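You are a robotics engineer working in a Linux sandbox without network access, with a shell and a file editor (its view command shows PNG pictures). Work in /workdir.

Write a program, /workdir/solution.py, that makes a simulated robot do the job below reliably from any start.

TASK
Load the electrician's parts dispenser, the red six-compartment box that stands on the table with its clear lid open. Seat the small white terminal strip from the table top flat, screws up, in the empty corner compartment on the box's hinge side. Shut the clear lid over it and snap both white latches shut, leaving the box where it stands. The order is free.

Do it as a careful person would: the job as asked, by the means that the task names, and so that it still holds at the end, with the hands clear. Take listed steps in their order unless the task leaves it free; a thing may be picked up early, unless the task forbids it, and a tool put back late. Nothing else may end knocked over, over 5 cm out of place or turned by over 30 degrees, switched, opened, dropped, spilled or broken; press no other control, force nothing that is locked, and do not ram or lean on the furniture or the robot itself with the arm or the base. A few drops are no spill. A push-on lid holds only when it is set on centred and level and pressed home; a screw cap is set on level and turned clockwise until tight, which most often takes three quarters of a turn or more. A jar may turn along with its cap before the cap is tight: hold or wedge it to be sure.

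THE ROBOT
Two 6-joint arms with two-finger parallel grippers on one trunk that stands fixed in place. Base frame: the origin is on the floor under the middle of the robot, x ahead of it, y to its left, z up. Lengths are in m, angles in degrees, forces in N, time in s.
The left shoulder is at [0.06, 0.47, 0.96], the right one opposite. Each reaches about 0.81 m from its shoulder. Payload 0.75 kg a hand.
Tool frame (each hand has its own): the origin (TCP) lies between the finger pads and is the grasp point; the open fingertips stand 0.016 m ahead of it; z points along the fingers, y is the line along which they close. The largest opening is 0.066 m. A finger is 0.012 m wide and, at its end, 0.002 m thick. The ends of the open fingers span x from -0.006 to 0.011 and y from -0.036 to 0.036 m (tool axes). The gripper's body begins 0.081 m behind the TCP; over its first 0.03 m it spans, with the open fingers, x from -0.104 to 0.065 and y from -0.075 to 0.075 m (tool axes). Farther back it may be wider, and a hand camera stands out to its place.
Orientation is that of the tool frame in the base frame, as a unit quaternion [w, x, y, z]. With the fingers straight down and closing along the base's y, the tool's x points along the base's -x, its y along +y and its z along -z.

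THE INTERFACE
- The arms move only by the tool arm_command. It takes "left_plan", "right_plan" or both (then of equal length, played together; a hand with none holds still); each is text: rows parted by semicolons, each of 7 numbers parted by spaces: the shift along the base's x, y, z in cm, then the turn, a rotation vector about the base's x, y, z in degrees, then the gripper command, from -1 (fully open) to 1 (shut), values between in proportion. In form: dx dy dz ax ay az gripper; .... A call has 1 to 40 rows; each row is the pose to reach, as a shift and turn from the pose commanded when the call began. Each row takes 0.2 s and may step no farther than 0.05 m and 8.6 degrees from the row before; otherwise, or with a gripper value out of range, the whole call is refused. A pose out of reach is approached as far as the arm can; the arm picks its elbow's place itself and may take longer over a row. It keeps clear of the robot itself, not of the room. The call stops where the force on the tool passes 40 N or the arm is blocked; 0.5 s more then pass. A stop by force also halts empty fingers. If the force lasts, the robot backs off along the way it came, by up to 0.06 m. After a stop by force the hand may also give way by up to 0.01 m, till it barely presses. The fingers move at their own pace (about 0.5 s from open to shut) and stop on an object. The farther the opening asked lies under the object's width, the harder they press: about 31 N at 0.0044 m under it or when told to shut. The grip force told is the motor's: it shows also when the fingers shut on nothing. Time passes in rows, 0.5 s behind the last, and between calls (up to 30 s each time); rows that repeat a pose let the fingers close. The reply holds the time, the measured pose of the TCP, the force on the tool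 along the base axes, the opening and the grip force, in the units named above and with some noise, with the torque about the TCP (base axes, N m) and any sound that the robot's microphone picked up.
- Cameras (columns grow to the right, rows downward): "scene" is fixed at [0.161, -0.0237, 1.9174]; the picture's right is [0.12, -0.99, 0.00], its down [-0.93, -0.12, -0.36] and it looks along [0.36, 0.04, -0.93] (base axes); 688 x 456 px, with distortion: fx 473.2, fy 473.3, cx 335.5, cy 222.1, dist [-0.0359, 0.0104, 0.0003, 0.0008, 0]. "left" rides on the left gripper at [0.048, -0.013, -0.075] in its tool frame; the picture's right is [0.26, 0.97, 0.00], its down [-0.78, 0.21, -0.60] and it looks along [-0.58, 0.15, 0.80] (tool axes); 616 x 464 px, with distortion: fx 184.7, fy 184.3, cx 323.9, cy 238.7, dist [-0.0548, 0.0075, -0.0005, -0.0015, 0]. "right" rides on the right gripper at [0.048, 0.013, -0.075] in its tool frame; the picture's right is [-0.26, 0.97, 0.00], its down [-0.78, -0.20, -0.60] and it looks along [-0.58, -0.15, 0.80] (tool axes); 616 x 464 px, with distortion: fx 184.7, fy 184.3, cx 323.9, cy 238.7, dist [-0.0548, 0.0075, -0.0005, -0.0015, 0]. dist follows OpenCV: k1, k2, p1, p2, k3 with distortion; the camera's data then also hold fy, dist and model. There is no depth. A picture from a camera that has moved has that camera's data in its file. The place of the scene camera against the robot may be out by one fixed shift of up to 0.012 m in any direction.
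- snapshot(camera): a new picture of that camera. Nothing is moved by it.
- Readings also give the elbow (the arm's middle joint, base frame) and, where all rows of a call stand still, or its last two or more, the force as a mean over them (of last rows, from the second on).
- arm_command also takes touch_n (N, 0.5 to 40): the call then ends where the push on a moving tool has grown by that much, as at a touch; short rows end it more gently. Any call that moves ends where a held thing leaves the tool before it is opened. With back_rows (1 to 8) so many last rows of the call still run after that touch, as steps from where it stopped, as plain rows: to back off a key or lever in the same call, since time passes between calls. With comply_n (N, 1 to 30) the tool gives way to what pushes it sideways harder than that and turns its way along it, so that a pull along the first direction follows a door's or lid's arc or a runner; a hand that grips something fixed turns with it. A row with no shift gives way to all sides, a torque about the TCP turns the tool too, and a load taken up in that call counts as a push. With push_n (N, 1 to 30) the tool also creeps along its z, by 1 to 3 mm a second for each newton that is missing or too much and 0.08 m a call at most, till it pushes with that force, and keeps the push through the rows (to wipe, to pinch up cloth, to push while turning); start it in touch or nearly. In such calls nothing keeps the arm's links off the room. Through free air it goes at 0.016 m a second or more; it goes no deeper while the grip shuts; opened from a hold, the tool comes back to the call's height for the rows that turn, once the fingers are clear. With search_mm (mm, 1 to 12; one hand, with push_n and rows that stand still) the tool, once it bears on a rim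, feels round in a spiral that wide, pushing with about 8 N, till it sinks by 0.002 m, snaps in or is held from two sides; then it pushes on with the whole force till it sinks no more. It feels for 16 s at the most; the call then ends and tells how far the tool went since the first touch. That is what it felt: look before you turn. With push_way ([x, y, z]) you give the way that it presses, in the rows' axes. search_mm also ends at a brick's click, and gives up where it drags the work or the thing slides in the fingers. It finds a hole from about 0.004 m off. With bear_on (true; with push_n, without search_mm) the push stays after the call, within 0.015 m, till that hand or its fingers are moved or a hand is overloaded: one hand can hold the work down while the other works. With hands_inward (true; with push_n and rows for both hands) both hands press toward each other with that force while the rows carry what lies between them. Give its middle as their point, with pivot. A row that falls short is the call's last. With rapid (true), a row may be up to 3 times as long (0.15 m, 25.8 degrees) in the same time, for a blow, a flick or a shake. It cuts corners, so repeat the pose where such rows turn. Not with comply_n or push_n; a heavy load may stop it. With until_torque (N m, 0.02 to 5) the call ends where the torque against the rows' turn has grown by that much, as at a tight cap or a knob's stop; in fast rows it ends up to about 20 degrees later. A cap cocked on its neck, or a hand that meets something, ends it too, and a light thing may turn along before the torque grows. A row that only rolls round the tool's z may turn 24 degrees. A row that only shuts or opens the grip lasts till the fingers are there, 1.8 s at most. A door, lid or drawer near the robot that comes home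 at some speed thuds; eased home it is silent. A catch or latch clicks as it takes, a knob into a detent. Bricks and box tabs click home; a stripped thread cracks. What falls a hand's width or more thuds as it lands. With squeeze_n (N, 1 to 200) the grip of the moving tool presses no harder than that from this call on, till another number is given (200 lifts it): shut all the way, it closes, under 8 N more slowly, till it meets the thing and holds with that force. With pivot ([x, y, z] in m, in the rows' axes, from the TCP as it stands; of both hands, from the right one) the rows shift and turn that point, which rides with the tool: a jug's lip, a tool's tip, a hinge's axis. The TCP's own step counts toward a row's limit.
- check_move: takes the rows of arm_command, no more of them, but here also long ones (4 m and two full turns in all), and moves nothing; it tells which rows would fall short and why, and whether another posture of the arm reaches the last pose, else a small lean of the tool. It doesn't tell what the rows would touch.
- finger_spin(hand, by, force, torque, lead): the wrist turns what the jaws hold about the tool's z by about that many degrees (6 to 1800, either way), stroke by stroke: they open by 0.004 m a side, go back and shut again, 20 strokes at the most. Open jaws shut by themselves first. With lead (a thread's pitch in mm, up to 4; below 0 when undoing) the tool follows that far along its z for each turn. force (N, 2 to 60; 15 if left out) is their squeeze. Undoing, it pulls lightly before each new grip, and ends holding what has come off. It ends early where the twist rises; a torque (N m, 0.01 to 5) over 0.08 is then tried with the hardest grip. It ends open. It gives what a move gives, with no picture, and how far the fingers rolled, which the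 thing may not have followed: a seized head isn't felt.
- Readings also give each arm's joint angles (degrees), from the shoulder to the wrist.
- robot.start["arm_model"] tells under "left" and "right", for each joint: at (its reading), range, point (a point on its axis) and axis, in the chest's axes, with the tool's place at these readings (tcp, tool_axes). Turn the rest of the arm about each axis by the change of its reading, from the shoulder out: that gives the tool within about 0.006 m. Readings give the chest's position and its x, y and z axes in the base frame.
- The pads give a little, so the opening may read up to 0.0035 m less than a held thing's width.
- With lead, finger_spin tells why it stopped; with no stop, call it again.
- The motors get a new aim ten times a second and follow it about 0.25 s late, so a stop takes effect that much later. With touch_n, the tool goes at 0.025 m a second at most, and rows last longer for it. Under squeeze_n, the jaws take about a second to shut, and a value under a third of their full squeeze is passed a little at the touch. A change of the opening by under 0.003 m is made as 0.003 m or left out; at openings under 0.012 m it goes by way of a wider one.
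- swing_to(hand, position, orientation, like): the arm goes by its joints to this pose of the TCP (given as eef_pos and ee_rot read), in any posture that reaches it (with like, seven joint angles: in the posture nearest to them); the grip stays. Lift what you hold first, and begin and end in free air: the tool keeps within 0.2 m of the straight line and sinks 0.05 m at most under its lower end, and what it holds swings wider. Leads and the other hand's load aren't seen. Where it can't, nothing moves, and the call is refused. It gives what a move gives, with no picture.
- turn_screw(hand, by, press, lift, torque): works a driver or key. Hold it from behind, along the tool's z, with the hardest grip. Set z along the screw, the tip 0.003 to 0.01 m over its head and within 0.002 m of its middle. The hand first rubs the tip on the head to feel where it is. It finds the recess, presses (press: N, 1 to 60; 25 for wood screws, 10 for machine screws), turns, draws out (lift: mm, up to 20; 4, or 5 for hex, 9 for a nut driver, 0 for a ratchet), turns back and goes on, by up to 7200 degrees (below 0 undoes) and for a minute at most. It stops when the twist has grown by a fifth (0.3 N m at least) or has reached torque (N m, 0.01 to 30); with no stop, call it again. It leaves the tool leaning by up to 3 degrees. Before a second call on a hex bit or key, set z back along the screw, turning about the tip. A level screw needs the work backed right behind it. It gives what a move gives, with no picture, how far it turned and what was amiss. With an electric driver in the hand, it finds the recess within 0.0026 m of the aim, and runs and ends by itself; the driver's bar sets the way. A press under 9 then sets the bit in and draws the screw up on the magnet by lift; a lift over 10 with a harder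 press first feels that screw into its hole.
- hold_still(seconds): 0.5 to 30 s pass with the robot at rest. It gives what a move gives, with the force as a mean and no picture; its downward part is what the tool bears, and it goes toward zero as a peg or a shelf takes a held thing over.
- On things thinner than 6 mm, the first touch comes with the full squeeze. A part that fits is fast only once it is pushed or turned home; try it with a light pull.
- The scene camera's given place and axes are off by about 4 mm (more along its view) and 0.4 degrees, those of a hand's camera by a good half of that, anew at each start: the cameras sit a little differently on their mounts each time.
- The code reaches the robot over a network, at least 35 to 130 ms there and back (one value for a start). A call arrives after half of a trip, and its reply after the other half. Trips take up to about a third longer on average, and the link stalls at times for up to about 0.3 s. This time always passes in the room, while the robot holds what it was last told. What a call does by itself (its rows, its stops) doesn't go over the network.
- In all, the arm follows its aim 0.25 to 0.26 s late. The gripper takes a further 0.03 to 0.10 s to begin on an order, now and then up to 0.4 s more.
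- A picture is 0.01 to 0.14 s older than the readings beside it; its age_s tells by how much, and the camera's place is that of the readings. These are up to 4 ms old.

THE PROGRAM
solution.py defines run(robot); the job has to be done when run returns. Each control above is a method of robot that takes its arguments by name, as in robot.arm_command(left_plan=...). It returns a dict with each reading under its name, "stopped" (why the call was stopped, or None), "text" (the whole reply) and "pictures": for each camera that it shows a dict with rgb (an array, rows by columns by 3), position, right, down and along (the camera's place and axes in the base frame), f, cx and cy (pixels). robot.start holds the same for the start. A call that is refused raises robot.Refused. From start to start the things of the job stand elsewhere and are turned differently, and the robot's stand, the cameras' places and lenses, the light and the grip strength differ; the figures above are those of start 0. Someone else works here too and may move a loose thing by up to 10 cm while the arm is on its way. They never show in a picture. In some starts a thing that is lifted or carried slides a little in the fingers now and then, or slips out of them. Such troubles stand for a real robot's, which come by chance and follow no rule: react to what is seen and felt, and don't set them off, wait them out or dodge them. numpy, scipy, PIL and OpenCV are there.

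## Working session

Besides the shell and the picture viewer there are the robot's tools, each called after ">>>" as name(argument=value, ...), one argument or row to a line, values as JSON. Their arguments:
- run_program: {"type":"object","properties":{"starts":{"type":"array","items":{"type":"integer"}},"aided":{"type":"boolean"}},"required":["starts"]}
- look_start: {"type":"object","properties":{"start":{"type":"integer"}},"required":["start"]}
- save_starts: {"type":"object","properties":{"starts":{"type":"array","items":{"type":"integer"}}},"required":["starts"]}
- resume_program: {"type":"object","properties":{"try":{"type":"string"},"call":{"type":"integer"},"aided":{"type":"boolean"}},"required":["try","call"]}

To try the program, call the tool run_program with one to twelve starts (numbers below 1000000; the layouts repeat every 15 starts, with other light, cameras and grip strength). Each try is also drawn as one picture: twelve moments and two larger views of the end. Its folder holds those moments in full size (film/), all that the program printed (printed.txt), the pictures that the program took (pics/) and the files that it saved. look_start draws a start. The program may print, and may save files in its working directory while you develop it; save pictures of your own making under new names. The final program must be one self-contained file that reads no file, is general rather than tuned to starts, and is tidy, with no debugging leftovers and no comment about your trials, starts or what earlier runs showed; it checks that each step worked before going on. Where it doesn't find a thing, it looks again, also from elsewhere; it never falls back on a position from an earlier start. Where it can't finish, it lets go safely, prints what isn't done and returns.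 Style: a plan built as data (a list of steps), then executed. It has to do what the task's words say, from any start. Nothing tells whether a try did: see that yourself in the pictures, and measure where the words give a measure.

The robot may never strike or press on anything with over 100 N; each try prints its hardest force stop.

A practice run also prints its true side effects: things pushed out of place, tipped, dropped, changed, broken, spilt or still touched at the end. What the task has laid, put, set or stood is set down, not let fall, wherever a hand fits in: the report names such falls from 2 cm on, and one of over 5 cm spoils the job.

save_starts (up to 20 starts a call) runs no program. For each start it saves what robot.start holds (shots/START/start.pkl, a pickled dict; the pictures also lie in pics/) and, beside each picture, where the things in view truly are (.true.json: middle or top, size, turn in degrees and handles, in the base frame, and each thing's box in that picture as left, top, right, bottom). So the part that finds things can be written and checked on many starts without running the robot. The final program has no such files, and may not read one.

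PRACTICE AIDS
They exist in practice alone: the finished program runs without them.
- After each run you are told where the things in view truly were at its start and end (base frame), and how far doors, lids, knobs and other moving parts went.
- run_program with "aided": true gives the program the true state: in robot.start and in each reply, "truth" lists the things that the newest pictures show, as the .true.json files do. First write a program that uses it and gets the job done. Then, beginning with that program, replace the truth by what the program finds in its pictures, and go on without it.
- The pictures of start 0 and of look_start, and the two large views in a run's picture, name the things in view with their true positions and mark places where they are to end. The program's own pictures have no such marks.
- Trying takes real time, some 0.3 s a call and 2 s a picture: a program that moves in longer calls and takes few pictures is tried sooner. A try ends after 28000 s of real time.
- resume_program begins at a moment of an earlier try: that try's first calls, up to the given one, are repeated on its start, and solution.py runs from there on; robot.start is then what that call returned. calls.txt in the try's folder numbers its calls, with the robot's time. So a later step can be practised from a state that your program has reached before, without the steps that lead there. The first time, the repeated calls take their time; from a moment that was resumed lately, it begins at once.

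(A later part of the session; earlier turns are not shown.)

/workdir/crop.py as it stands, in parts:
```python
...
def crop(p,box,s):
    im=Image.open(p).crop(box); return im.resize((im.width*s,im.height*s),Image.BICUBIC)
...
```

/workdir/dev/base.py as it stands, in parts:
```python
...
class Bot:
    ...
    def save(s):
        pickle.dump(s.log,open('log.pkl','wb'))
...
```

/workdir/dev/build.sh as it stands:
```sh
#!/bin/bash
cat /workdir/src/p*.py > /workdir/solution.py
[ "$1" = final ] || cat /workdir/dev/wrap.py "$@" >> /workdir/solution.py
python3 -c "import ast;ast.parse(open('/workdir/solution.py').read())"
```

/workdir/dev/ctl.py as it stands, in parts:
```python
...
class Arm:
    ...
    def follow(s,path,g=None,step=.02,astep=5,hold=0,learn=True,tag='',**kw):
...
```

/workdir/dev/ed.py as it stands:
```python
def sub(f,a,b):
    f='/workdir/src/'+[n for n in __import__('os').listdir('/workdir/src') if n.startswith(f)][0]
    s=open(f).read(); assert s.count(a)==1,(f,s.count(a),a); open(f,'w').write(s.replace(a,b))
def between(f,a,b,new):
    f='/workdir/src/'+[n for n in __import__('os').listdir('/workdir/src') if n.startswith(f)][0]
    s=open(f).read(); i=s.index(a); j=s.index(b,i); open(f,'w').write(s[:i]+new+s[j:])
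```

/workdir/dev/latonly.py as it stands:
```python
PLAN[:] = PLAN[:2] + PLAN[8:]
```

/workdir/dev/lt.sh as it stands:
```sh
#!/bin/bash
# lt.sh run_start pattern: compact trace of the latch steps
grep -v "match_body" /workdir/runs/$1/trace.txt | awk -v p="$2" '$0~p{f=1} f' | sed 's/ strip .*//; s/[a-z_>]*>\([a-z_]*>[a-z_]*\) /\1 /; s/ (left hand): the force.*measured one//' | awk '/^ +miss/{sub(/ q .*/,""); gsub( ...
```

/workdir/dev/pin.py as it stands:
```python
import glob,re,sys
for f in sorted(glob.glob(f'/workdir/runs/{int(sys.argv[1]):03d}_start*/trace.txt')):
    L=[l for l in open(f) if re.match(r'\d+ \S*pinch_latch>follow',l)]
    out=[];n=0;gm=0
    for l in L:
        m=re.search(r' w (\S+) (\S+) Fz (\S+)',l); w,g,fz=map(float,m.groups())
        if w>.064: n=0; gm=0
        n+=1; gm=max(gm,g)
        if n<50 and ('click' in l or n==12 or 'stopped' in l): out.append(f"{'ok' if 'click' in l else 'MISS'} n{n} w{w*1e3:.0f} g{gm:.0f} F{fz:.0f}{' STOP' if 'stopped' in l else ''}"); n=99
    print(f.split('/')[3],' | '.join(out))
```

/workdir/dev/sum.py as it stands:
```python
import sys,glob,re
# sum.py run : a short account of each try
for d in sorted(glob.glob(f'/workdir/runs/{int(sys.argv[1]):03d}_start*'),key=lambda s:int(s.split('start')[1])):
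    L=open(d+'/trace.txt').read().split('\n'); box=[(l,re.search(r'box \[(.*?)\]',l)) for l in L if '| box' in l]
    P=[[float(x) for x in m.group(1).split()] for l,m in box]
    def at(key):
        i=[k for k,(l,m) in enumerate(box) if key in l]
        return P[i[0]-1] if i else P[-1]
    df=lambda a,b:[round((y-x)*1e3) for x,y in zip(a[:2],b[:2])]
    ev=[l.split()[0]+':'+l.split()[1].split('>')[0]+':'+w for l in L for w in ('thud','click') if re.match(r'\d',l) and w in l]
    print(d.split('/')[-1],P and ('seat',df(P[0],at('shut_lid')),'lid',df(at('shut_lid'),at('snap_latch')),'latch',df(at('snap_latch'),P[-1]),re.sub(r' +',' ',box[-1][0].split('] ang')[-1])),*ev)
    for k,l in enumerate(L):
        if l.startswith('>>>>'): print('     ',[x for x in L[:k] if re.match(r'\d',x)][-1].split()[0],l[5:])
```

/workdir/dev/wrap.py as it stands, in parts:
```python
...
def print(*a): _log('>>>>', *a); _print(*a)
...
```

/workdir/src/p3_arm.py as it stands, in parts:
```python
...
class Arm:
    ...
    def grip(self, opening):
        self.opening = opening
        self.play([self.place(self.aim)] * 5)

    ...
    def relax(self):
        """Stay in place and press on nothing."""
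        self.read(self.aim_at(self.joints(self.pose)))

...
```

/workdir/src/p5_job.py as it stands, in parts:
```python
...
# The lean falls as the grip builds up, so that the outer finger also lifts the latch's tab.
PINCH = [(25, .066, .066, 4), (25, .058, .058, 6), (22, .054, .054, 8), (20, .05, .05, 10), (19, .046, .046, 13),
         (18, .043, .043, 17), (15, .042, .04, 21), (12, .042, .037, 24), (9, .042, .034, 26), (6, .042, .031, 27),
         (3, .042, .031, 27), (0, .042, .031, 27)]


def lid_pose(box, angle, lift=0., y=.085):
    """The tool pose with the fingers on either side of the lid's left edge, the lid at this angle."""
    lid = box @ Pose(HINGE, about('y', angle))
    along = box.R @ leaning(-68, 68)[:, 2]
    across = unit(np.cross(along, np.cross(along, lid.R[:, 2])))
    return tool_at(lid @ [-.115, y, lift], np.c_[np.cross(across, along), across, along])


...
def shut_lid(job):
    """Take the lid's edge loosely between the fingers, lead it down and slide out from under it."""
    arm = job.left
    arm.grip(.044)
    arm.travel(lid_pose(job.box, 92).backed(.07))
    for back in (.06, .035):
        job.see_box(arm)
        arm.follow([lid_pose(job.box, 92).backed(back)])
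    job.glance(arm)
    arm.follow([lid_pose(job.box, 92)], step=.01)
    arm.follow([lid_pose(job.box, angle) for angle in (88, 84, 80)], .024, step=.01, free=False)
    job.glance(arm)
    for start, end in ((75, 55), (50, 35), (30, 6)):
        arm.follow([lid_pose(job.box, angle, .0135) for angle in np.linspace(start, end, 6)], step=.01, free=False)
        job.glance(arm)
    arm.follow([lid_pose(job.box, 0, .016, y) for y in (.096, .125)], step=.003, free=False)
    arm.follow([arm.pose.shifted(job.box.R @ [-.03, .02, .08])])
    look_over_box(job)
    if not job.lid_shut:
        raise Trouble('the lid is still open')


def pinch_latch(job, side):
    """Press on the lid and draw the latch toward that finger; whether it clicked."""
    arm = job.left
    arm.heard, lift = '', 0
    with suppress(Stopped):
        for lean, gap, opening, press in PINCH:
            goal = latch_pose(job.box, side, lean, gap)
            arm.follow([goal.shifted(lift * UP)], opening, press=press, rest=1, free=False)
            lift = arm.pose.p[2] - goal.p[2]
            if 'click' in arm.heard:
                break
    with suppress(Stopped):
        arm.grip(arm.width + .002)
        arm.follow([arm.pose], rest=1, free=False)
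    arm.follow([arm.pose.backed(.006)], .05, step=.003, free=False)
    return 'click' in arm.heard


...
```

>>> run_program(
  starts=[126,146,210,211,122,203],
  aided=true,
)

```text
start 126: the program ran to its end; ended at 113 s after 91 calls; force stops 0; side effects: none; picture: runs/038_start126/film.png
truly, at the start (base frame, m): terminal strip middle [0.371, -0.033, 0.887], turned 119.0 degrees; empty corner of the wiring compartment box top [0.566, 0.059, 0.888], turned -90.0 degrees; wiring compartment box lid middle [0.62, 0.124, 0.995], turned to 91.9 degrees (shut 0.0, open 92.0); wiring compartment box left latch middle [0.448, 0.185, 0.928], turned to 45.5 degrees (shut 0.0, open 80.0); wiring compartment box right latch middle [0.449, 0.061, 0.928], turned to 45.3 degrees (shut 0.0, open 80.0); voltage pen switch middle [0.448, 0.322, 0.903], slid to 0.0 (shut 0.0, open 0.01); voltage pen middle [0.46, 0.281, 0.889], turned -74.0 degrees; cartridge fuse middle [0.498, 0.126, 0.899], turned -87.0 degrees; wiring compartment box middle [0.533, 0.124, 0.908], turned -90.0 degrees; wire connector middle [0.503, 0.055, 0.9], turned -97.0 degrees; cartridge fuse middle [0.567, 0.186, 0.892], turned -88.0 degrees; wire connector middle [0.567, 0.12, 0.893], turned -86.0 degrees
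truly, at the end (base frame, m): terminal strip middle [0.371, -0.033, 0.887], turned 119.0 degrees; empty corner of the wiring compartment box top [0.565, 0.053, 0.886], turned -88.0 degrees; wiring compartment box lid middle [0.528, 0.115, 0.929], turned to -0.0 degrees (shut 0.0, open 92.0); wiring compartment box left latch middle [0.452, 0.175, 0.929], turned to 0.0 degrees (shut 0.0, open 80.0); wiring compartment box right latch middle [0.456, 0.051, 0.924], turned to 0.0 degrees (shut 0.0, open 80.0); voltage pen switch middle [0.445, 0.325, 0.92], slid to 0.0 (shut 0.0, open 0.01); voltage pen middle [0.455, 0.286, 0.898], turned -76.0 degrees; cartridge fuse middle [0.495, 0.117, 0.893], turned -86.0 degrees; wiring compartment box middle [0.529, 0.116, 0.905], turned -88.0 degrees; wire connector middle [0.499, 0.044, 0.891], turned -97.0 degrees; cartridge fuse middle [0.563, 0.18, 0.895], turned -87.0 degrees; wire connector middle [0.565, 0.112, 0.893], turned -84.0 degrees
truly, parts that move: wiring compartment box lid turns from 0 (shut) to 92 (open) degrees: 91.9 at the start, -0 to 91.9 on the way, -0 at the end; wiring compartment box left latch turns from 0 (shut) to 80 (open) degrees: 45.5 at the start, -0 to 45.7 on the way, 0 at the end; wiring compartment box right latch turns from 0 (shut) to 80 (open) degrees: 45.3 at the start, -0 to 45.3 on the way, 0 at the end; voltage pen switch slides from 0 (shut) to 10 (open) mm: 0 at the start, 0 to 0 on the way, 0 at the end; cabinet lift pawl turns from 0 (shut) to 40 (open) degrees: 0 at the start, 0 to 0 on the way, 0 at the end; socket parts drawer slides from 0 (shut) to 372 (open) mm: 0 at the start, 0 to 0 on the way, 0 at the end; cross-line laser switch slides from 0 (shut) to 24 (open)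 mm: 0 at the start, 0 to 0 on the way, 0 at the end; pipe bender lever turns from 0 (shut) to 100 (open) degrees: 0 at the start, 0 to 0 on the way, 0 at the end
Done: the strip is seated, the lid is shut and both latches have clicked.

start 146: the program ran to its end; ended at 110 s after 86 calls; force stops 0; side effects: none; picture: runs/038_start146/film.png
truly, at the start (base frame, m): terminal strip middle [0.498, -0.091, 0.887], turned 152.0 degrees; empty corner of the wiring compartment box top [0.566, 0.059, 0.888], turned -90.0 degrees; wiring compartment box lid middle [0.62, 0.124, 0.995], turned to 91.9 degrees (shut 0.0, open 92.0); wiring compartment box left latch middle [0.448, 0.185, 0.928], turned to 45.5 degrees (shut 0.0, open 80.0); wiring compartment box right latch middle [0.449, 0.061, 0.928], turned to 45.3 degrees (shut 0.0, open 80.0); voltage pen switch middle [0.448, 0.322, 0.903], slid to 0.0 (shut 0.0, open 0.01); cartridge fuse middle [0.498, 0.126, 0.899], turned -87.0 degrees; voltage pen middle [0.46, 0.281, 0.889], turned -74.0 degrees; wire connector middle [0.503, 0.055, 0.9], turned -97.0 degrees; wiring compartment box middle [0.533, 0.124, 0.908], turned -90.0 degrees; cartridge fuse middle [0.567, 0.186, 0.892], turned -88.0 degrees; wire connector middle [0.567, 0.12, 0.893], turned -86.0 degrees
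truly, at the end (base frame, m): terminal strip middle [0.498, -0.091, 0.887], turned 152.0 degrees; empty corner of the wiring compartment box top [0.566, 0.054, 0.886], turned -89.0 degrees; wiring compartment box lid middle [0.529, 0.116, 0.931], turned to -0.0 degrees (shut 0.0, open 92.0); wiring compartment box left latch middle [0.454, 0.176, 0.931], turned to 0.0 degrees (shut 0.0, open 80.0); wiring compartment box right latch middle [0.457, 0.052, 0.924], turned to 0.0 degrees (shut 0.0, open 80.0); voltage pen switch middle [0.445, 0.327, 0.908], slid to 0.0 (shut 0.0, open 0.01); voltage pen middle [0.456, 0.286, 0.892], turned -75.0 degrees; cartridge fuse middle [0.497, 0.118, 0.894], turned -84.0 degrees; wiring compartment box middle [0.53, 0.117, 0.906], turned -89.0 degrees; wire connector middle [0.502, 0.042, 0.891], turned -97.0 degrees; cartridge fuse middle [0.565, 0.18, 0.897], turned -86.0 degrees; wire connector middle [0.566, 0.113, 0.895], turned -86.0 degrees
truly, parts that move: wiring compartment box lid turns from 0 (shut) to 92 (open) degrees: 91.9 at the start, -0 to 91.9 on the way, -0 at the end; wiring compartment box left latch turns from 0 (shut) to 80 (open) degrees: 45.5 at the start, -0 to 45.7 on the way, 0 at the end; wiring compartment box right latch turns from 0 (shut) to 80 (open) degrees: 45.3 at the start, -0 to 45.3 on the way, 0 at the end; voltage pen switch slides from 0 (shut) to 10 (open) mm: 0 at the start, 0 to 0 on the way, 0 at the end; cabinet lift pawl turns from 0 (shut) to 40 (open) degrees: 0 at the start, 0 to 0 on the way, 0 at the end; socket parts drawer slides from 0 (shut) to 372 (open) mm: 0 at the start, 0 to 0 on the way, 0 at the end; cross-line laser switch slides from 0 (shut) to 24 (open)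 mm: 0 at the start, 0 to 0 on the way, 0 at the end; pipe bender lever turns from 0 (shut) to 100 (open) degrees: 0 at the start, 0 to 0 on the way, 0 at the end
Done: the strip is seated, the lid is shut and both latches have clicked.

start 210: the program ran to its end; ended at 105 s after 83 calls; force stops 0; side effects: none; picture: runs/038_start210/film.png
truly, at the start (base frame, m): terminal strip middle [0.432, -0.13, 0.887], turned -64.0 degrees; empty corner of the wiring compartment box top [0.616, 0.059, 0.888], turned -90.0 degrees; wiring compartment box lid middle [0.67, 0.124, 0.995], turned to 91.9 degrees (shut 0.0, open 92.0); wiring compartment box left latch middle [0.498, 0.185, 0.928], turned to 45.5 degrees (shut 0.0, open 80.0); wiring compartment box right latch middle [0.499, 0.061, 0.928], turned to 45.3 degrees (shut 0.0, open 80.0); cartridge fuse middle [0.548, 0.126, 0.899], turned -87.0 degrees; voltage pen switch middle [0.498, 0.322, 0.903], slid to 0.0 (shut 0.0, open 0.01); voltage pen middle [0.51, 0.281, 0.889], turned -74.0 degrees; wire connector middle [0.553, 0.055, 0.9], turned -97.0 degrees; wiring compartment box middle [0.583, 0.124, 0.908], turned -90.0 degrees
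truly, at the end (base frame, m): terminal strip middle [0.432, -0.13, 0.887], turned -64.0 degrees; empty corner of the wiring compartment box top [0.621, 0.061, 0.886], turned -88.0 degrees; wiring compartment box lid middle [0.584, 0.122, 0.931], turned to -0.0 degrees (shut 0.0, open 92.0); wiring compartment box left latch middle [0.507, 0.181, 0.931], turned to 0.0 degrees (shut 0.0, open 80.0); wiring compartment box right latch middle [0.512, 0.057, 0.924], turned to 0.0 degrees (shut 0.0, open 80.0); voltage pen switch middle [0.49, 0.329, 0.908], slid to 0.0 (shut 0.0, open 0.01); voltage pen middle [0.503, 0.288, 0.892], turned -72.0 degrees; cartridge fuse middle [0.552, 0.124, 0.894], turned -85.0 degrees; wire connector middle [0.558, 0.052, 0.891], turned -94.0 degrees; wiring compartment box middle [0.585, 0.123, 0.906], turned -88.0 degrees
truly, parts that move: wiring compartment box lid turns from 0 (shut) to 92 (open) degrees: 91.9 at the start, -0 to 91.9 on the way, -0 at the end; wiring compartment box left latch turns from 0 (shut) to 80 (open) degrees: 45.5 at the start, -0 to 45.7 on the way, 0 at the end; wiring compartment box right latch turns from 0 (shut) to 80 (open) degrees: 45.3 at the start, -0 to 45.3 on the way, 0 at the end; voltage pen switch slides from 0 (shut) to 10 (open) mm: 0 at the start, 0 to 0 on the way, 0 at the end; socket parts drawer slides from 0 (shut) to 372 (open) mm: 0 at the start, 0 to 0 on the way, 0 at the end; cross-line laser switch slides from 0 (shut) to 24 (open) mm: 0 at the start, 0 to 0 on the way, 0 at the end; pipe bender lever turns from 0 (shut) to 100 (open) degrees: 0 at the start, 0 to 0 on the way, 0 at the end; last length of the pipe in the bender turns from 0 (shut) to 30 (open) degrees: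 0 at the start, 0 to 0 on the way, 0 at the end
Done: the strip is seated, the lid is shut and both latches have clicked.

start 211: the program ran to its end; ended at 198 s after 150 calls; force stops 0; side effects: none; picture: runs/038_start211/film.png
truly, at the start (base frame, m): terminal strip middle [0.451, -0.051, 0.887], turned -106.0 degrees; empty corner of the wiring compartment box top [0.616, 0.109, 0.888], turned -90.0 degrees; wiring compartment box lid middle [0.67, 0.174, 0.995], turned to 91.9 degrees (shut 0.0, open 92.0); wiring compartment box left latch middle [0.498, 0.235, 0.928], turned to 45.5 degrees (shut 0.0, open 80.0); wiring compartment box right latch middle [0.499, 0.111, 0.928], turned to 45.3 degrees (shut 0.0, open 80.0); voltage pen switch middle [0.498, 0.372, 0.903], slid to 0.0 (shut 0.0, open 0.01); voltage pen middle [0.51, 0.331, 0.889], turned -74.0 degrees; cartridge fuse middle [0.548, 0.176, 0.899], turned -87.0 degrees; wiring compartment box middle [0.583, 0.174, 0.908], turned -90.0 degrees; wire connector middle [0.553, 0.105, 0.9], turned -97.0 degrees; cartridge fuse middle [0.617, 0.236, 0.892], turned -88.0 degrees
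truly, at the end (base frame, m): terminal strip middle [0.451, -0.051, 0.887], turned -106.0 degrees; empty corner of the wiring compartment box top [0.631, 0.088, 0.884], turned -86.0 degrees; wiring compartment box lid middle [0.592, 0.151, 0.925], turned to -0.0 degrees (shut 0.0, open 92.0); wiring compartment box left latch middle [0.514, 0.208, 0.922], turned to 0.0 degrees (shut 0.0, open 80.0); wiring compartment box right latch middle [0.522, 0.084, 0.922], turned to 0.0 degrees (shut 0.0, open 80.0); voltage pen switch middle [0.497, 0.373, 0.903], slid to 0.0 (shut 0.0, open 0.01); voltage pen middle [0.509, 0.331, 0.889], turned -75.0 degrees; cartridge fuse middle [0.558, 0.151, 0.889], turned -85.0 degrees; wiring compartment box middle [0.593, 0.151, 0.901], turned -86.0 degrees
truly, parts that move: wiring compartment box lid turns from 0 (shut) to 92 (open) degrees: 91.9 at the start, -0 to 91.9 on the way, -0 at the end; wiring compartment box left latch turns from 0 (shut) to 80 (open) degrees: 45.5 at the start, -0 to 45.7 on the way, 0 at the end; wiring compartment box right latch turns from 0 (shut) to 80 (open) degrees: 45.3 at the start, -0 to 45.3 on the way, 0 at the end; voltage pen switch slides from 0 (shut) to 10 (open) mm: 0 at the start, 0 to 0 on the way, 0 at the end; socket parts drawer slides from 0 (shut) to 372 (open) mm: 0 at the start, 0 to 0 on the way, 0 at the end; pipe bender lever turns from 0 (shut) to 100 (open) degrees: 0 at the start, 0 to 0 on the way, 0 at the end; last length of the pipe in the bender turns from 0 (shut) to 30 (open) degrees: 0 at the start, 0 to 0 on the way, 0 at the end; cross-line laser switch slides from 0 (shut) to 24 (open) mm: 0 at the start, 0 to 0 on the way, 0 at the end
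Could not snap the left latch: the latch has not taken.
Could not snap the left latch: the latch has not taken.
Done: the strip is seated, the lid is shut and both latches have clicked.

start 122: the program ran to its end; ended at 111 s after 89 calls; force stops 0; side effects: none; picture: runs/038_start122/film.png
truly, at the start (base frame, m): terminal strip middle [0.457, -0.187, 0.887], turned -127.0 degrees; empty corner of the wiring compartment box top [0.566, 0.009, 0.888], turned -90.0 degrees; wiring compartment box lid middle [0.62, 0.074, 0.995], turned to 91.9 degrees (shut 0.0, open 92.0); wiring compartment box left latch middle [0.448, 0.135, 0.928], turned to 45.5 degrees (shut 0.0, open 80.0); wiring compartment box right latch middle [0.449, 0.011, 0.928], turned to 45.3 degrees (shut 0.0, open 80.0); pipe bender lever middle [0.532, 0.542, 0.945], turned to 0.0 degrees (shut 0.0, open 100.0); voltage pen switch middle [0.448, 0.272, 0.903], slid to 0.0 (shut 0.0, open 0.01); last length of the pipe in the bender middle [0.58, 0.524, 0.92], turned to 0.0 degrees (shut 0.0, open 30.0); voltage pen middle [0.46, 0.231, 0.889], turned -74.0 degrees; fourth length of the pipe in the bender middle [0.58, 0.608, 0.92], turned to 0.0 degrees (shut 0.0, open 23.0); pipe bender roller middle [0.556, 0.66, 0.92], turned to 0.0 degrees (shut 0.0, open 360.0); third length of the pipe in the bender middle [0.58, 0.631, 0.92], turned to 0.0 degrees (shut 0.0, open 23.0); second length of the pipe in the bender middle [0.58, 0.655, 0.92], turned to 0.0 degrees (shut 0.0, open 23.0)
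truly, at the end (base frame, m): terminal strip middle [0.457, -0.187, 0.887], turned -127.0 degrees; empty corner of the wiring compartment box top [0.573, 0.004, 0.886], turned -88.0 degrees; wiring compartment box lid middle [0.536, 0.066, 0.93], turned to -0.0 degrees (shut 0.0, open 92.0); wiring compartment box left latch middle [0.461, 0.126, 0.929], turned to 0.0 degrees (shut 0.0, open 80.0); wiring compartment box right latch middle [0.464, 0.002, 0.924], turned to 0.0 degrees (shut 0.0, open 80.0); pipe bender lever middle [0.532, 0.542, 0.945], turned to 0.0 degrees (shut 0.0, open 100.0); voltage pen switch middle [0.442, 0.274, 0.919], slid to 0.0 (shut 0.0, open 0.01); last length of the pipe in the bender middle [0.58, 0.524, 0.92], turned to 0.0 degrees (shut 0.0, open 30.0); voltage pen middle [0.455, 0.235, 0.898], turned -72.0 degrees
truly, parts that move: wiring compartment box lid turns from 0 (shut) to 92 (open) degrees: 91.9 at the start, -0 to 91.9 on the way, -0 at the end; wiring compartment box left latch turns from 0 (shut) to 80 (open) degrees: 45.5 at the start, -0 to 45.7 on the way, 0 at the end; wiring compartment box right latch turns from 0 (shut) to 80 (open) degrees: 45.3 at the start, -0 to 45.3 on the way, 0 at the end; pipe bender lever turns from 0 (shut) to 100 (open) degrees: 0 at the start, 0 to 0 on the way, 0 at the end; voltage pen switch slides from 0 (shut) to 10 (open) mm: 0 at the start, 0 to 0 on the way, 0 at the end; last length of the pipe in the bender turns from 0 (shut) to 30 (open) degrees: 0 at the start, 0 to 0 on the way, 0 at the end; fourth length of the pipe in the bender turns from 0 (shut) to 23 (open) degrees: 0 at the start, 0 to 0 on the way, 0 at the end; pipe bender roller turns from 0 (shut) to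 360 (open) degrees: 0 at the start, 0 to 0 on the way, 0 at the end
Done: the strip is seated, the lid is shut and both latches have clicked.

start 203: the program ran to its end; ended at 114 s after 87 calls; force stops 0; side effects: none; picture: runs/038_start203/film.png
truly, at the start (base frame, m): terminal strip middle [0.554, -0.033, 0.887], turned 1.0 degrees; empty corner of the wiring compartment box top [0.566, 0.059, 0.888], turned -90.0 degrees; wiring compartment box lid middle [0.62, 0.124, 0.995], turned to 91.9 degrees (shut 0.0, open 92.0); wiring compartment box left latch middle [0.448, 0.185, 0.928], turned to 45.5 degrees (shut 0.0, open 80.0); wiring compartment box right latch middle [0.449, 0.061, 0.928], turned to 45.3 degrees (shut 0.0, open 80.0); voltage pen switch middle [0.448, 0.322, 0.903], slid to 0.0 (shut 0.0, open 0.01); voltage pen middle [0.46, 0.281, 0.889], turned -74.0 degrees; cartridge fuse middle [0.498, 0.126, 0.899], turned -87.0 degrees; wiring compartment box middle [0.533, 0.124, 0.908], turned -90.0 degrees; wire connector middle [0.503, 0.055, 0.9], turned -97.0 degrees; cartridge fuse middle [0.567, 0.186, 0.892], turned -88.0 degrees; wire connector middle [0.567, 0.12, 0.893], turned -86.0 degrees
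truly, at the end (base frame, m): terminal strip middle [0.554, -0.033, 0.887], turned 1.0 degrees; empty corner of the wiring compartment box top [0.565, 0.073, 0.886], turned -90.0 degrees; wiring compartment box lid middle [0.53, 0.135, 0.931], turned to -0.0 degrees (shut 0.0, open 92.0); wiring compartment box left latch middle [0.457, 0.198, 0.932], turned to 0.0 degrees (shut 0.0, open 80.0); wiring compartment box right latch middle [0.456, 0.074, 0.924], turned to 0.0 degrees (shut 0.0, open 80.0); voltage pen switch middle [0.449, 0.341, 0.908], slid to 0.0 (shut 0.0, open 0.01); voltage pen middle [0.459, 0.299, 0.892], turned -77.0 degrees; cartridge fuse middle [0.498, 0.139, 0.894], turned -86.0 degrees; wiring compartment box middle [0.532, 0.137, 0.907], turned -90.0 degrees; wire connector middle [0.501, 0.067, 0.891], turned -95.0 degrees; cartridge fuse middle [0.568, 0.198, 0.898], turned -89.0 degrees; wire connector middle [0.567, 0.13, 0.895], turned -87.0 degrees
truly, parts that move: wiring compartment box lid turns from 0 (shut) to 92 (open) degrees: 91.9 at the start, -0 to 91.9 on the way, -0 at the end; wiring compartment box left latch turns from 0 (shut) to 80 (open) degrees: 45.5 at the start, -0 to 45.7 on the way, 0 at the end; wiring compartment box right latch turns from 0 (shut) to 80 (open) degrees: 45.3 at the start, -0 to 45.4 on the way, 0 at the end; voltage pen switch slides from 0 (shut) to 10 (open) mm: 0 at the start, 0 to 0 on the way, 0 at the end; socket parts drawer slides from 0 (shut) to 372 (open) mm: 0 at the start, 0 to 0 on the way, 0 at the end; cross-line laser switch slides from 0 (shut) to 24 (open) mm: 0 at the start, 0 to 0 on the way, 0 at the end; pipe bender lever turns from 0 (shut) to 100 (open) degrees: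 0 at the start, 0 to 0 on the way, 0 at the end; last length of the pipe in the bender turns from 0 (shut) to 30 (open) degrees: 0 at the start, 0 to 0 on the way, 0 at the end
Done: the strip is seated, the lid is shut and both latches have clicked.
```

```bash
cd /workdir; python3 dev/pin.py 38; python3 dev/sum.py 38 | cut -c1-90 | grep start; dev/lt.sh 038_start211 snap_latch | grep "pinch_latch>" | sed 's/pinch_latch>[a-z]* l [0-9.]* //' | awk '$6<0.0505' | cut -c1-170
```

```text
038_start122 ok n9 w40 g14 F21 | ok n12 w40 g22 F24
038_start126 ok n11 w40 g21 F24 | ok n12 w40 g20 F24
038_start146 ok n8 w41 g12 F21 | ok n10 w34 g17 F28
038_start203 ok n9 w38 g13 F23 | ok n10 w37 g18 F24
038_start210 ok n9 w37 g13 F21 | ok n10 w38 g25 F24
038_start211 ok n9 w38 g17 F23 | MISS n12 w38 g20 F25 | MISS n12 w37 g18 F26 | ok n11 w36 g23 F28
038_start122 ('seat', [0, 0], 'lid', [-4, -3], 'latch', [6, -4], ' -0.0,0.0,0.0 strip [ 0.
038_start126 ('seat', [0, 0], 'lid', [-4, -2], 'latch', [-3, -5], ' -0.0,0.0,0.0 strip [ 0
038_start146 ('seat', [0, 0], 'lid', [-4, -2], 'latch', [-1, -5], ' -0.0,0.0,0.0 strip [ 0
038_start203 ('seat', [0, 0], 'lid', [-8, 15], 'latch', [4, -3], ' -0.0,0.0,0.0 strip [ 0.
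038_start210 ('seat', [0, 0], 'lid', [-4, -2], 'latch', [4, 1], ' -0.0,0.0,0.0 strip [ 0.4
038_start211 ('seat', [0, 0], 'lid', [-4, -2], 'latch', [12, -20], ' -0.0,0.0,0.0 strip [ 
45 [0.5048 0.1092 0.9323] w 0.047 2.8 Fz 14.3 | box [0.581 0.168 0.927] [ 3.2 -0. -0.5] ang -0.0,45.6,17.0 miss [-2.6 1.8 -0.5 0.2 0.5 -0.2]
46 [0.5064 0.1097 0.9329] w 0.044 2.5 Fz 16.7 | box [0.58 0.169 0.927] [ 3.2 -0. -0. ] ang -0.0,45.6,7.8 miss [-2.5 2.5 -0.4 0.2 0.3 -0.2]
47 [0.507 0.1102 0.9338] w 0.0429 8.8 Fz 20.7 | box [0.58 0.168 0.927] [ 3.2 0.4 -0.4] ang -0.0,45.6,7.1 miss [-2.7 3.2 -0.6 0.2 0.5 -0.3]
48 [0.5076 0.111 0.9348] w 0.0422 16.7 Fz 20.4 | box [0.58 0.169 0.927] [ 2.8 0.2 -0.5] ang -0.0,45.6,6.1 miss [-2.6 4.1 -0.3 0.6 0.1 -0.7]
49 [0.5082 0.1114 0.9356] w 0.0385 12.0 Fz 22.6 click | box [0.58 0.169 0.927] [ 2.8 0.2 -0.5] ang -0.0,45.6,-0.0 miss [-2.5 4.7 -0.4 0.5 0. -0.8]
50 [0.5075 0.1111 0.9355] w 0.0422 2.8 Fz 26.2 | box [0.581 0.169 0.927] [2.8 0.2 0. ] ang -0.0,45.6,0.0
51 [0.5096 0.1087 0.9364] w 0.0411 0.1 Fz 0.8 | box [0.582 0.167 0.927] [3.2 0. 0. ] ang -0.0,45.7,0.0 miss [ 2.1 -2.4 0.9 -0.4 -0. 0.7]
52 [0.5089 0.1117 0.9391] w 0.05 0.1 Fz -6.3 | box [0.582 0.166 0.927] [ 3.2 0. -0.5] ang -0.0,45.7,0.0 miss [ 0.2 0.9 -2.8 0.4 0.3 0.2]
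69 [0.5042 0.2299 0.9368] w 0.0466 1.4 Fz 13.0 | box [0.582 0.163 0.926] [2.3 0.5 1.4] ang -0.0,18.2,0.0 miss [-2.2 1.3 -0.4 0.5 0.1 -0.1]
70 [0.5049 0.23 0.9376] w 0.0437 2.8 Fz 17.4 | box [0.582 0.162 0.926] [2.3 0.5 0.9] ang -0.0,7.8,0.0 miss [-3. 1.5 -0.2 0.5 0.3 -0.6]
71 [0.5055 0.2304 0.9384] w 0.0425 8.2 Fz 18.5 | box [0.581 0.162 0.926] [2.3 0.5 1.4] ang -0.0,7.2,0.0 miss [-3.3 2.1 -0.6 0.5 -0. -0.5]
72 [0.5062 0.2309 0.9395] w 0.0422 14.8 Fz 21.3 | box [0.581 0.162 0.926] [2.3 0.5 1.4] ang -0.0,6.4,0.0 miss [-3.1 2.8 -0.2 0.5 -0.1 -0.7]
73 [0.5059 0.2314 0.9406] w 0.04 18.1 Fz 23.4 | box [0.581 0.162 0.925] [2.3 0. 1.4] ang -0.0,6.0,0.0 miss [-4. 3.5 -0.1 0.5 0.1 -0.7]
74 [0.5059 0.2312 0.9415] w 0.0381 20.2 Fz 24.2 | box [0.581 0.162 0.925] [2.3 0. 1.4] ang -0.0,5.3,0.0 miss [-4.6 3.5 -0.3 0.6 0.2 -0.9]
75 [0.5069 0.2311 0.9423] w 0.0381 19.8 Fz 25.4 | box [0.581 0.161 0.925] [2.3 0.1 1.4] ang -0.0,5.0,0.0 miss [-4.3 3.5 -0.4 0.7 -0.1 -0.9]
76 [0.5077 0.231 0.9429] w 0.0377 18.7 Fz 25.4 | box [0.581 0.161 0.925] [2.3 0.1 1.4] ang -0.0,5.1,0.0 miss [-4.2 3.6 -0.5 0.7 0.1 -0.7]
77 [0.5078 0.2295 0.9427] w 0.0407 1.7 Fz 27.3 | box [0.583 0.16 0.925] [2.3 0.1 1.8] ang -0.0,12.9,0.0
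78 [0.5099 0.2282 0.9433] w 0.0403 0.6 Fz 1.1 | box [0.584 0.16 0.925] [2.3 0.1 1.8] ang -0.0,12.2,0.0 miss [ 2.1 -1.3 0.6 -0.2 0.1 0.8]
79 [0.5093 0.2312 0.9457] w 0.0503 0.0 Fz -7.7 | box [0.584 0.159 0.925] [2.3 0.1 1.9] ang -0.0,7.8,0.0 miss [-0.6 1. -3.2 0.1 0.4 0.1]
102 [0.5043 0.2203 0.9302] w 0.0466 0.3 Fz 13.6  miss [-2.8 2. 0. 0.6 0.4 -0.4]
103 [0.5058 0.2206 0.9306] w 0.0429 1.7 Fz 17.4  miss [-2.8 2.4 -0.6 0.6 0.1 -0.7]
104 [0.5068 0.2214 0.9318] w 0.0422 5.7 Fz 20.0 | box [0.586 0.157 0.922] [-0. 0.2 3.2] ang -0.0,7.5,0.0 miss [-2.7 3.4 -0.3 0.6 0. -0.8]
105 [0.5075 0.2218 0.9326] w 0.0414 12.4 Fz 21.4 | box [0.585 0.157 0.922] [-0. 0.2 3.7] ang -0.0,6.7,0.0 miss [-2.5 3.9 -0.5 0.8 -0.4 -1. ]
106 [0.5075 0.2223 0.9337] w 0.0392 15.0 Fz 27.7 | box [0.585 0.157 0.922] [-0. 0.2 3.7] ang -0.0,6.3,0.0 miss [-3. 4.5 -0.1 0.9 -0.1 -0.9]
107 [0.5072 0.2227 0.9347] w 0.037 18.1 Fz 26.3 | box [0.585 0.157 0.922] [-0. 0.2 3.7] ang -0.0,5.5,0.0 miss [-3.9 5. -0.2 1.1 -0.4 -1.1]
108 [0.5081 0.223 0.9356] w 0.037 18.4 Fz 24.6 | box [0.586 0.157 0.922] [-0. 0.2 3.2] ang -0.0,5.4,0.0 miss [-3.7 5.5 -0.3 1. -0.3 -0.9]
109 [0.5091 0.2233 0.9365] w 0.037 18.2 Fz 25.7 | box [0.586 0.157 0.922] [-0. 0.2 3.2] ang -0.0,5.2,0.0 miss [-3.5 5.9 -0.2 1. -0. -0.8]
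110 [0.5094 0.2229 0.9366] w 0.04 1.8 Fz 26.6 | box [0.587 0.157 0.922] [-0. 0.2 3.2] ang -0.0,12.9,0.0
111 [0.5129 0.2201 0.9367] w 0.0392 0.0 Fz -1.8 | box [0.589 0.154 0.922] [-0. 0.2 2.8] ang -0.0,13.1,0.0 miss [ 3.5 -2.8 0.1 -0.5 0. 1. ]
112 [0.5139 0.223 0.9418] w 0.0503 0.1 Fz -3.6  miss [ 1.1 0.8 -0.5 -0.1 0.1 -0.1]
134 [0.5074 0.2146 0.9283] w 0.05 0.9 Fz 10.3 | box [0.589 0.154 0.922] [-0. 0.2 3.2] ang -0.0,7.8,0.0 miss [-1. 2.2 -0.3 0.2 0. -0.2]
135 [0.5087 0.2146 0.9292] w 0.0462 1.3 Fz 12.1 | box [0.588 0.154 0.922] [-0. 0.2 3.7] ang -0.0,7.8,0.0 miss [-1.7 2.2 -0.3 0.1 0.2 0.1]
136 [0.5097 0.2151 0.9298] w 0.044 2.7 Fz 17.1  miss [-2.2 2.8 -0.4 -0. -0. -0.1]
137 [0.5108 0.2159 0.9308] w 0.0437 10.0 Fz 19.2 | box [0.588 0.154 0.922] [-0. 0.2 3.7] ang -0.0,6.8,0.0 miss [-2. 3.7 -0.5 0.7 -0.1 -0.7]
138 [0.5107 0.2167 0.9319] w 0.0422 14.9 Fz 23.4 | box [0.588 0.154 0.922] [-0. 0.2 3.7] ang -0.0,6.2,0.0 miss [-2.6 4.5 -0.2 0.3 0.1 -1. ]
139 [0.5103 0.2169 0.9329] w 0.0403 18.1 Fz 23.9 | box [0.588 0.154 0.922] [-0. 0.2 3.7] ang -0.0,5.8,0.0 miss [-3.6 4.8 -0.2 0.7 -0.2 -0.8]
141 [0.512 0.2174 0.9348] w 0.0359 14.7 Fz 27.7 click | box [0.588 0.154 0.922] [-0. 0.2 3.7] ang -0.0,-0.0,0.0 miss [-3.2 5.4 -0.4 0.5 -0.2 -0.6]
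142 [0.5126 0.2169 0.9347] w 0.0389 1.2 Fz 25.3 | box [0.59 0.153 0.922] [-0. 0.2 3.7] ang -0.0,0.0,0.0
143 [0.5177 0.2132 0.9358] w 0.0385 0.1 Fz -2.2 | box [0.594 0.151 0.922] [-0. 0.2 3.2] ang -0.0,-0.0,0.0 miss [ 5.1 -3.7 1.1 -0.6 0.3 0.8]
144 [0.5185 0.216 0.9412] w 0.0503 0.0 Fz -4.7 | box [0.594 0.151 0.922] [-0. 0.2 3.2] ang -0.0,0.0,0.0 miss [ 1.2 0.4 -0.1 0. -0.1 0.3]
```

```bash
cd /workdir; grep -n -A22 "def latch_is_over" src/p2_vision.py; cat dev/lat.py | head -40; cat dev/pm.py | head -40; ls runs/038_start211 runs/038_start211/pics | head -40; python3 - <<'E'
import json
for x in json.load(open([f for f in __import__('glob').glob('/workdir/shots/0/pics/*scene*true.json')][0])):
    if 'latch' in str(x): print(x)
E
```

```text
279:def latch_is_over(view, box, side):
280-    """Whether a latch's white plate covers the red rim."""
281-    points = [[[x, side * LATCH_Y + y, .009] for x in np.linspace(-.073, -.064, 10)] for y in (-.006, 0, .006)]
282-    redness = view.at((view.red - view.green) / (view.red + view.green + 10), box @ points)
283-    return np.median(redness.max(1)) < .1
284-
285-
286-# ---------------------------------------------------------------- finding the strip
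287-
288-GRID = .0015
289-HEIGHTS = np.arange(-.024, .025, .008)
290-BODY_SCORE = .45
291-
292-
293-def spots(image):
294-    """What stands out at the scale of a screw, in a top view."""
295-    return cv2.GaussianBlur(image, (0, 0), .0016 / GRID) - cv2.GaussianBlur(image, (0, 0), .004 / GRID)
296-
297-
298-def screw_pattern():
299-    x, y = np.meshgrid(np.arange(-22, 23) * GRID, np.arange(-8, 9) * GRID)
300-    return sum(np.exp(-((x - a) / .0035) ** 2 - ((y - b) / .0042) ** 2) for a, b, _ in SCREWS)
301-
from tv import *
# lat.py run start [from to]: the pinches, compactly
def boxof(T):
    l,r,lid=(T['wiring compartment box '+n] for n in ('left latch','right latch','lid'))
    Y=unit(np.array(l['pivot'])-r['pivot']); m=(np.array(l['pivot'])+r['pivot'])/2; d=np.array(lid['pivot'])-m
    X=unit(d-Y*(d@Y)); R=np.c_[X,Y,np.cross(X,Y)]@about('y',7.9); return Pose(m+R@[.0695,0,.018],R),(lid['now'],r['now'],l['now'])
if __name__=='__main__':
  a=[int(x) for x in sys.argv[1:]]; T={}; lo,hi=(a[2:]+[0,999])[:2] if len(a)>2 else (0,999)
  for t,d in logs(a[0],a[1]):
    for x in d.get('truth') or []: T[x['name']]=x
    if 'pinch_latch' in t and lo<=d['n']<=hi:
        B,ang=boxof(T)
        print(d['n'],'w%.1f g%.0f'%(d['left_gripper_width']*1e3,d['left_gripper_force']),'F',[round(x) for x in d['left_contact_force']],'tcp',[round(x*1e3) for x in d['left_eef_pos']],'box',(B.p*1e3).round().astype(int).tolist(),turn_of(B.R).round().astype(int).tolist(),'ang',round(ang[1]),round(ang[2]),d.get('heard') or '','STOP' if d['stopped'] else '')
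from pics import *
import os
# pm.py run:start:n ... : pictures from several tries
ims=[]; S=float(os.environ.get('Z',1)); cache={}
for a in sys.argv[1:]:
    r,s,n=map(int,a.split(':'))
    if (r,s) not in cache: cache[r,s]={d['n']:(t,d) for t,d in logs(r,s)}
    L=cache[r,s]; t,d=L[n]; v=viewof(d); nx=L.get(n+1,L[n])[1]['job']; im=draw(v,np.zeros((0,3)),S=S)
    if not os.environ.get('RAW'):
        if 'box' in nx: b=Pose(*nx['box']); draw(v,b@visible_edges(v,b)[0],im,S=S,r=3)
    if os.environ.get('CROP'):
        x0,y0,x1,y1=(int(int(k)*S) for k in os.environ['CROP'].split(',')); im=im[y0:y1,x0:x1].copy()
    cv2.putText(im,a,(5,18),0,.6,(0,0,255),2); ims.append(im)
savemont(ims,int(os.environ.get('C',2)))
runs/038_start211:
calls.txt
film
film.png
log.pkl
pics
printed.txt
solution.py
trace.txt

runs/038_start211/pics:
000_left.json
000_left.png
000_right.json
000_right.png
000_scene.json
000_scene.png
001_left.json
001_left.png
002_right.json
002_right.png
003_scene.json
003_scene.png
009_left.json
009_left.png
015_left.json
015_left.png
018_left.json
018_left.png
020_left.json
020_left.png
024_left.json
024_left.png
026_left.json
026_left.png
029_left.json
029_left.png
031_left.json
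031_left.png
040_left.json
```

```bash
cd /workdir; ls runs/038_start211/pics | grep png | tr '\n' ' '; ls runs/038_start211/film; grep -h -o '{"name": "wiring compartment box left latch[^}]*}' -r shots/0 | head -1; python3 - <<'E'
import pickle
L=pickle.load(open('/workdir/runs/038_start211/log.pkl','rb'))
for t,d in L:
    if d['n'] in (62,80,146):
        print(d['n'],t,[x for x in d.get('truth') or [] if 'left latch' in x['name']])
E
```

```text
000_left.png 000_right.png 000_scene.png 001_left.png 002_right.png 003_scene.png 009_left.png 015_left.png 018_left.png 020_left.png 024_left.png 026_left.png 029_left.png 031_left.png 040_left.png 043_left.png 045_left.png 047_left.png 065_left.png 071_left.png 074_left.png 076_left.png 098_left.png 109_left.png 112_left.png 114_left.png 116_left.png 137_left.png 148_left.png 150_left.png 152_left.png 154_left.png 174_left.png 00_0s.png
01_12s.png
02_23s.png
03_43s.png
04_60s.png
05_81s.png
06_91s.png
07_109s.png
08_128s.png
09_152s.png
10_168s.png
11_198s.png
{"name": "wiring compartment box left latch", "centre": [0.498, 0.185, 0.928], "handles": [[0.488, 0.185, 0.93]], "moves": "turns", "axis": [0.01, -1.0, 0.0], "pivot": [0.515, 0.185, 0.918], "now": 45.5, "shut_open": [0.0, 80.0], "box": [254, 226, 270, 238]}
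62 snap_latch>follow [{'name': 'wiring compartment box left latch', 'centre': [0.495, 0.229, 0.921], 'handles': [[0.485, 0.229, 0.922]], 'moves': 'turns', 'axis': [0.0, -1.0, -0.06], 'pivot': [0.513, 0.23, 0.913], 'now': 45.7, 'shut_open': [0.0, 80.0]}]
80 snap_latch>ease>follow [{'name': 'wiring compartment box left latch', 'centre': [0.505, 0.219, 0.927], 'handles': [[0.497, 0.218, 0.934]], 'moves': 'turns', 'axis': [0.03, -1.0, -0.04], 'pivot': [0.513, 0.219, 0.91], 'now': 7.8, 'shut_open': [0.0, 80.0]}]
146 snap_latch>glance>look [{'name': 'wiring compartment box left latch', 'centre': [0.514, 0.208, 0.922], 'handles': [[0.508, 0.208, 0.93]], 'moves': 'turns', 'axis': [0.06, -1.0, 0.0], 'pivot': [0.521, 0.209, 0.904], 'now': 0.0, 'shut_open': [0.0, 80.0]}]
```

```bash
cd /workdir; python3 - <<'E'
from PIL import Image
ims=[Image.open(f'runs/038_start211/pics/{n}_left.png') for n in ('047','076','098','174')]
W=Image.new('RGB',(1200,900))
for i,im in enumerate(ims):
    W.paste(im.crop((160,130,460,355)).resize((600,450),Image.LANCZOS),((i%2)*600,(i//2)*450))
W.save('/tmp/m.png')
E
python3 dev/lat.py 2>/dev/null; cd dev; python3 lat.py 38 211 60 80
```

```text
65 w65.9 g0 F [8, -3, 12] tcp [498, 230, 931] box [584, 163, 926] [2, 0, 0] ang 0 46  
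66 w58.5 g2 F [-12, 3, 6] tcp [499, 230, 933] box [582, 163, 926] [2, 0, 0] ang 0 46  
67 w55.1 g2 F [-11, 4, 7] tcp [500, 230, 935] box [582, 163, 926] [2, 0, 0] ang 0 37  
68 w50.3 g1 F [-14, 5, 10] tcp [502, 230, 936] box [582, 162, 926] [2, 0, 1] ang 0 26  
69 w46.6 g1 F [-13, 6, 13] tcp [504, 230, 937] box [582, 163, 926] [2, 0, 1] ang 0 18  
70 w43.7 g3 F [-12, 5, 17] tcp [505, 230, 938] box [582, 162, 926] [2, 0, 1] ang 0 8  
71 w42.5 g8 F [-11, 3, 18] tcp [505, 230, 938] box [581, 162, 926] [2, 0, 1] ang 0 7  
72 w42.2 g15 F [-14, 5, 21] tcp [506, 231, 940] box [581, 162, 926] [2, 0, 1] ang 0 6  
73 w40.0 g18 F [-16, 5, 23] tcp [506, 231, 941] box [581, 162, 925] [2, 0, 1] ang 0 6  
74 w38.1 g20 F [-19, 6, 24] tcp [506, 231, 942] box [581, 162, 925] [2, 0, 1] ang 0 5  
75 w38.1 g20 F [-22, 8, 25] tcp [507, 231, 942] box [581, 161, 925] [2, 0, 1] ang 0 5  
76 w37.7 g19 F [-20, 8, 25] tcp [508, 231, 943] box [581, 161, 925] [2, 0, 1] ang 0 5  
77 w40.7 g2 F [-9, 2, 27] tcp [508, 230, 943] box [583, 160, 925] [2, 0, 2] ang 0 13  
78 w40.3 g1 F [-11, 4, 1] tcp [510, 228, 943] box [584, 160, 925] [2, 0, 2] ang 0 12  
79 w50.3 g0 F [0, 0, -8] tcp [509, 231, 946] box [584, 159, 925] [2, 0, 2] ang 0 8  
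```

View /tmp/m.png

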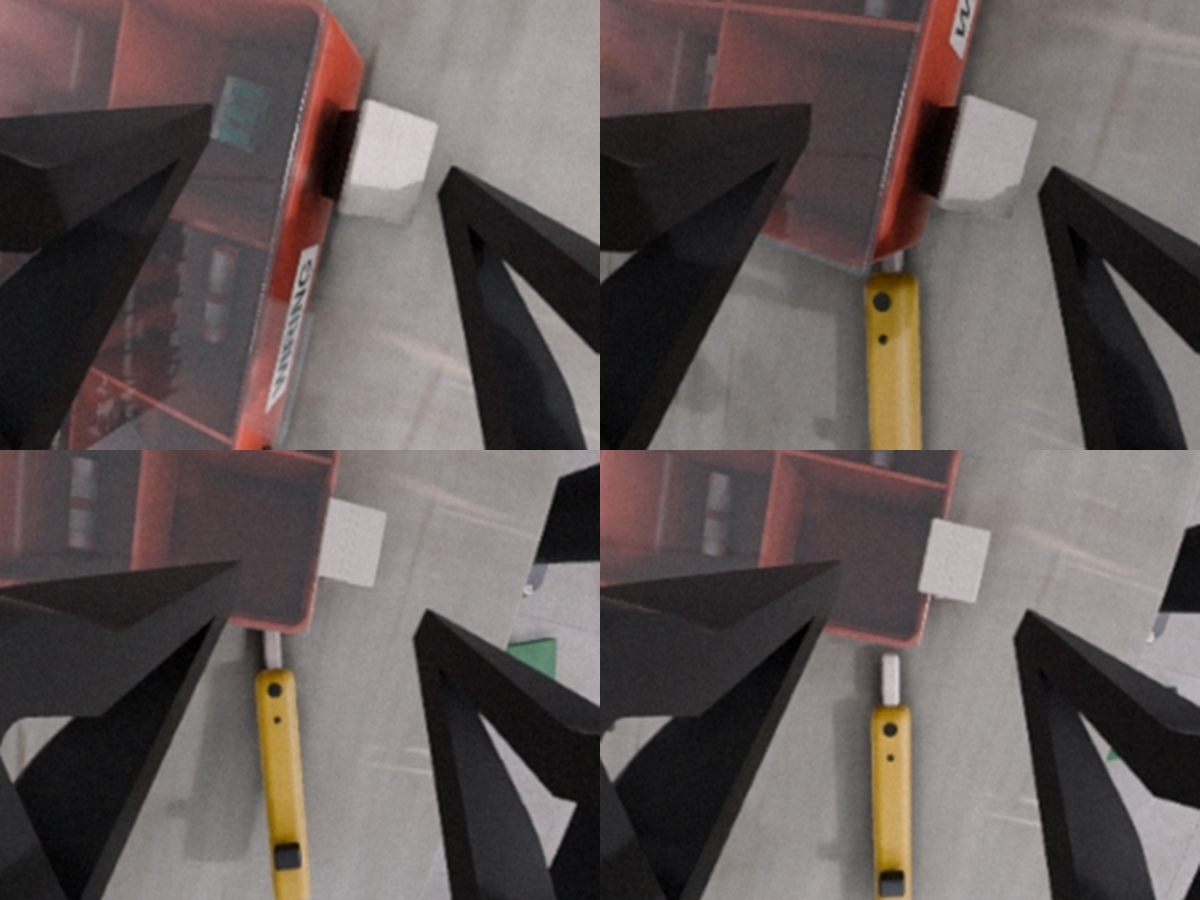

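```bash
cd /workdir/dev; cat > /tmp/e.py <<'E'
from ed import *
between('p5',"PINCH = [","def lid_pose",'''PINCH = [(25, .066, .066, 4), (25, .058, .058, 6), (22, .054, .054, 8), (20, .05, .05, 10), (19, .046, .046, 13),
         (18, .043, .043, 17), (15, .042, .039, 21), (12, .042, .035, 24), (9, .042, .031, 26), (6, .04, .027, 27),
         (3, .038, .023, 27), (0, .036, .023, 27), (-3, .034, .023, 27)]


''')
sub('p5','''        arm.grip(arm.width + .002)
        arm.follow([arm.pose], rest=1, free=False)
''','''        arm.grip(arm.width + .002)
    arm.relax()
''')
sub('p5',"lid_pose(job.box, 0, .016, y) for y in (.096, .125)","lid_pose(job.box, 0, .018, y) for y in (.1, .125)")
E
PYTHONPATH=. python3 /tmp/e.py; sed -i 's/n==12/n==13/' pin.py; ./build.sh latonly.py
```

```text
(no output)
```

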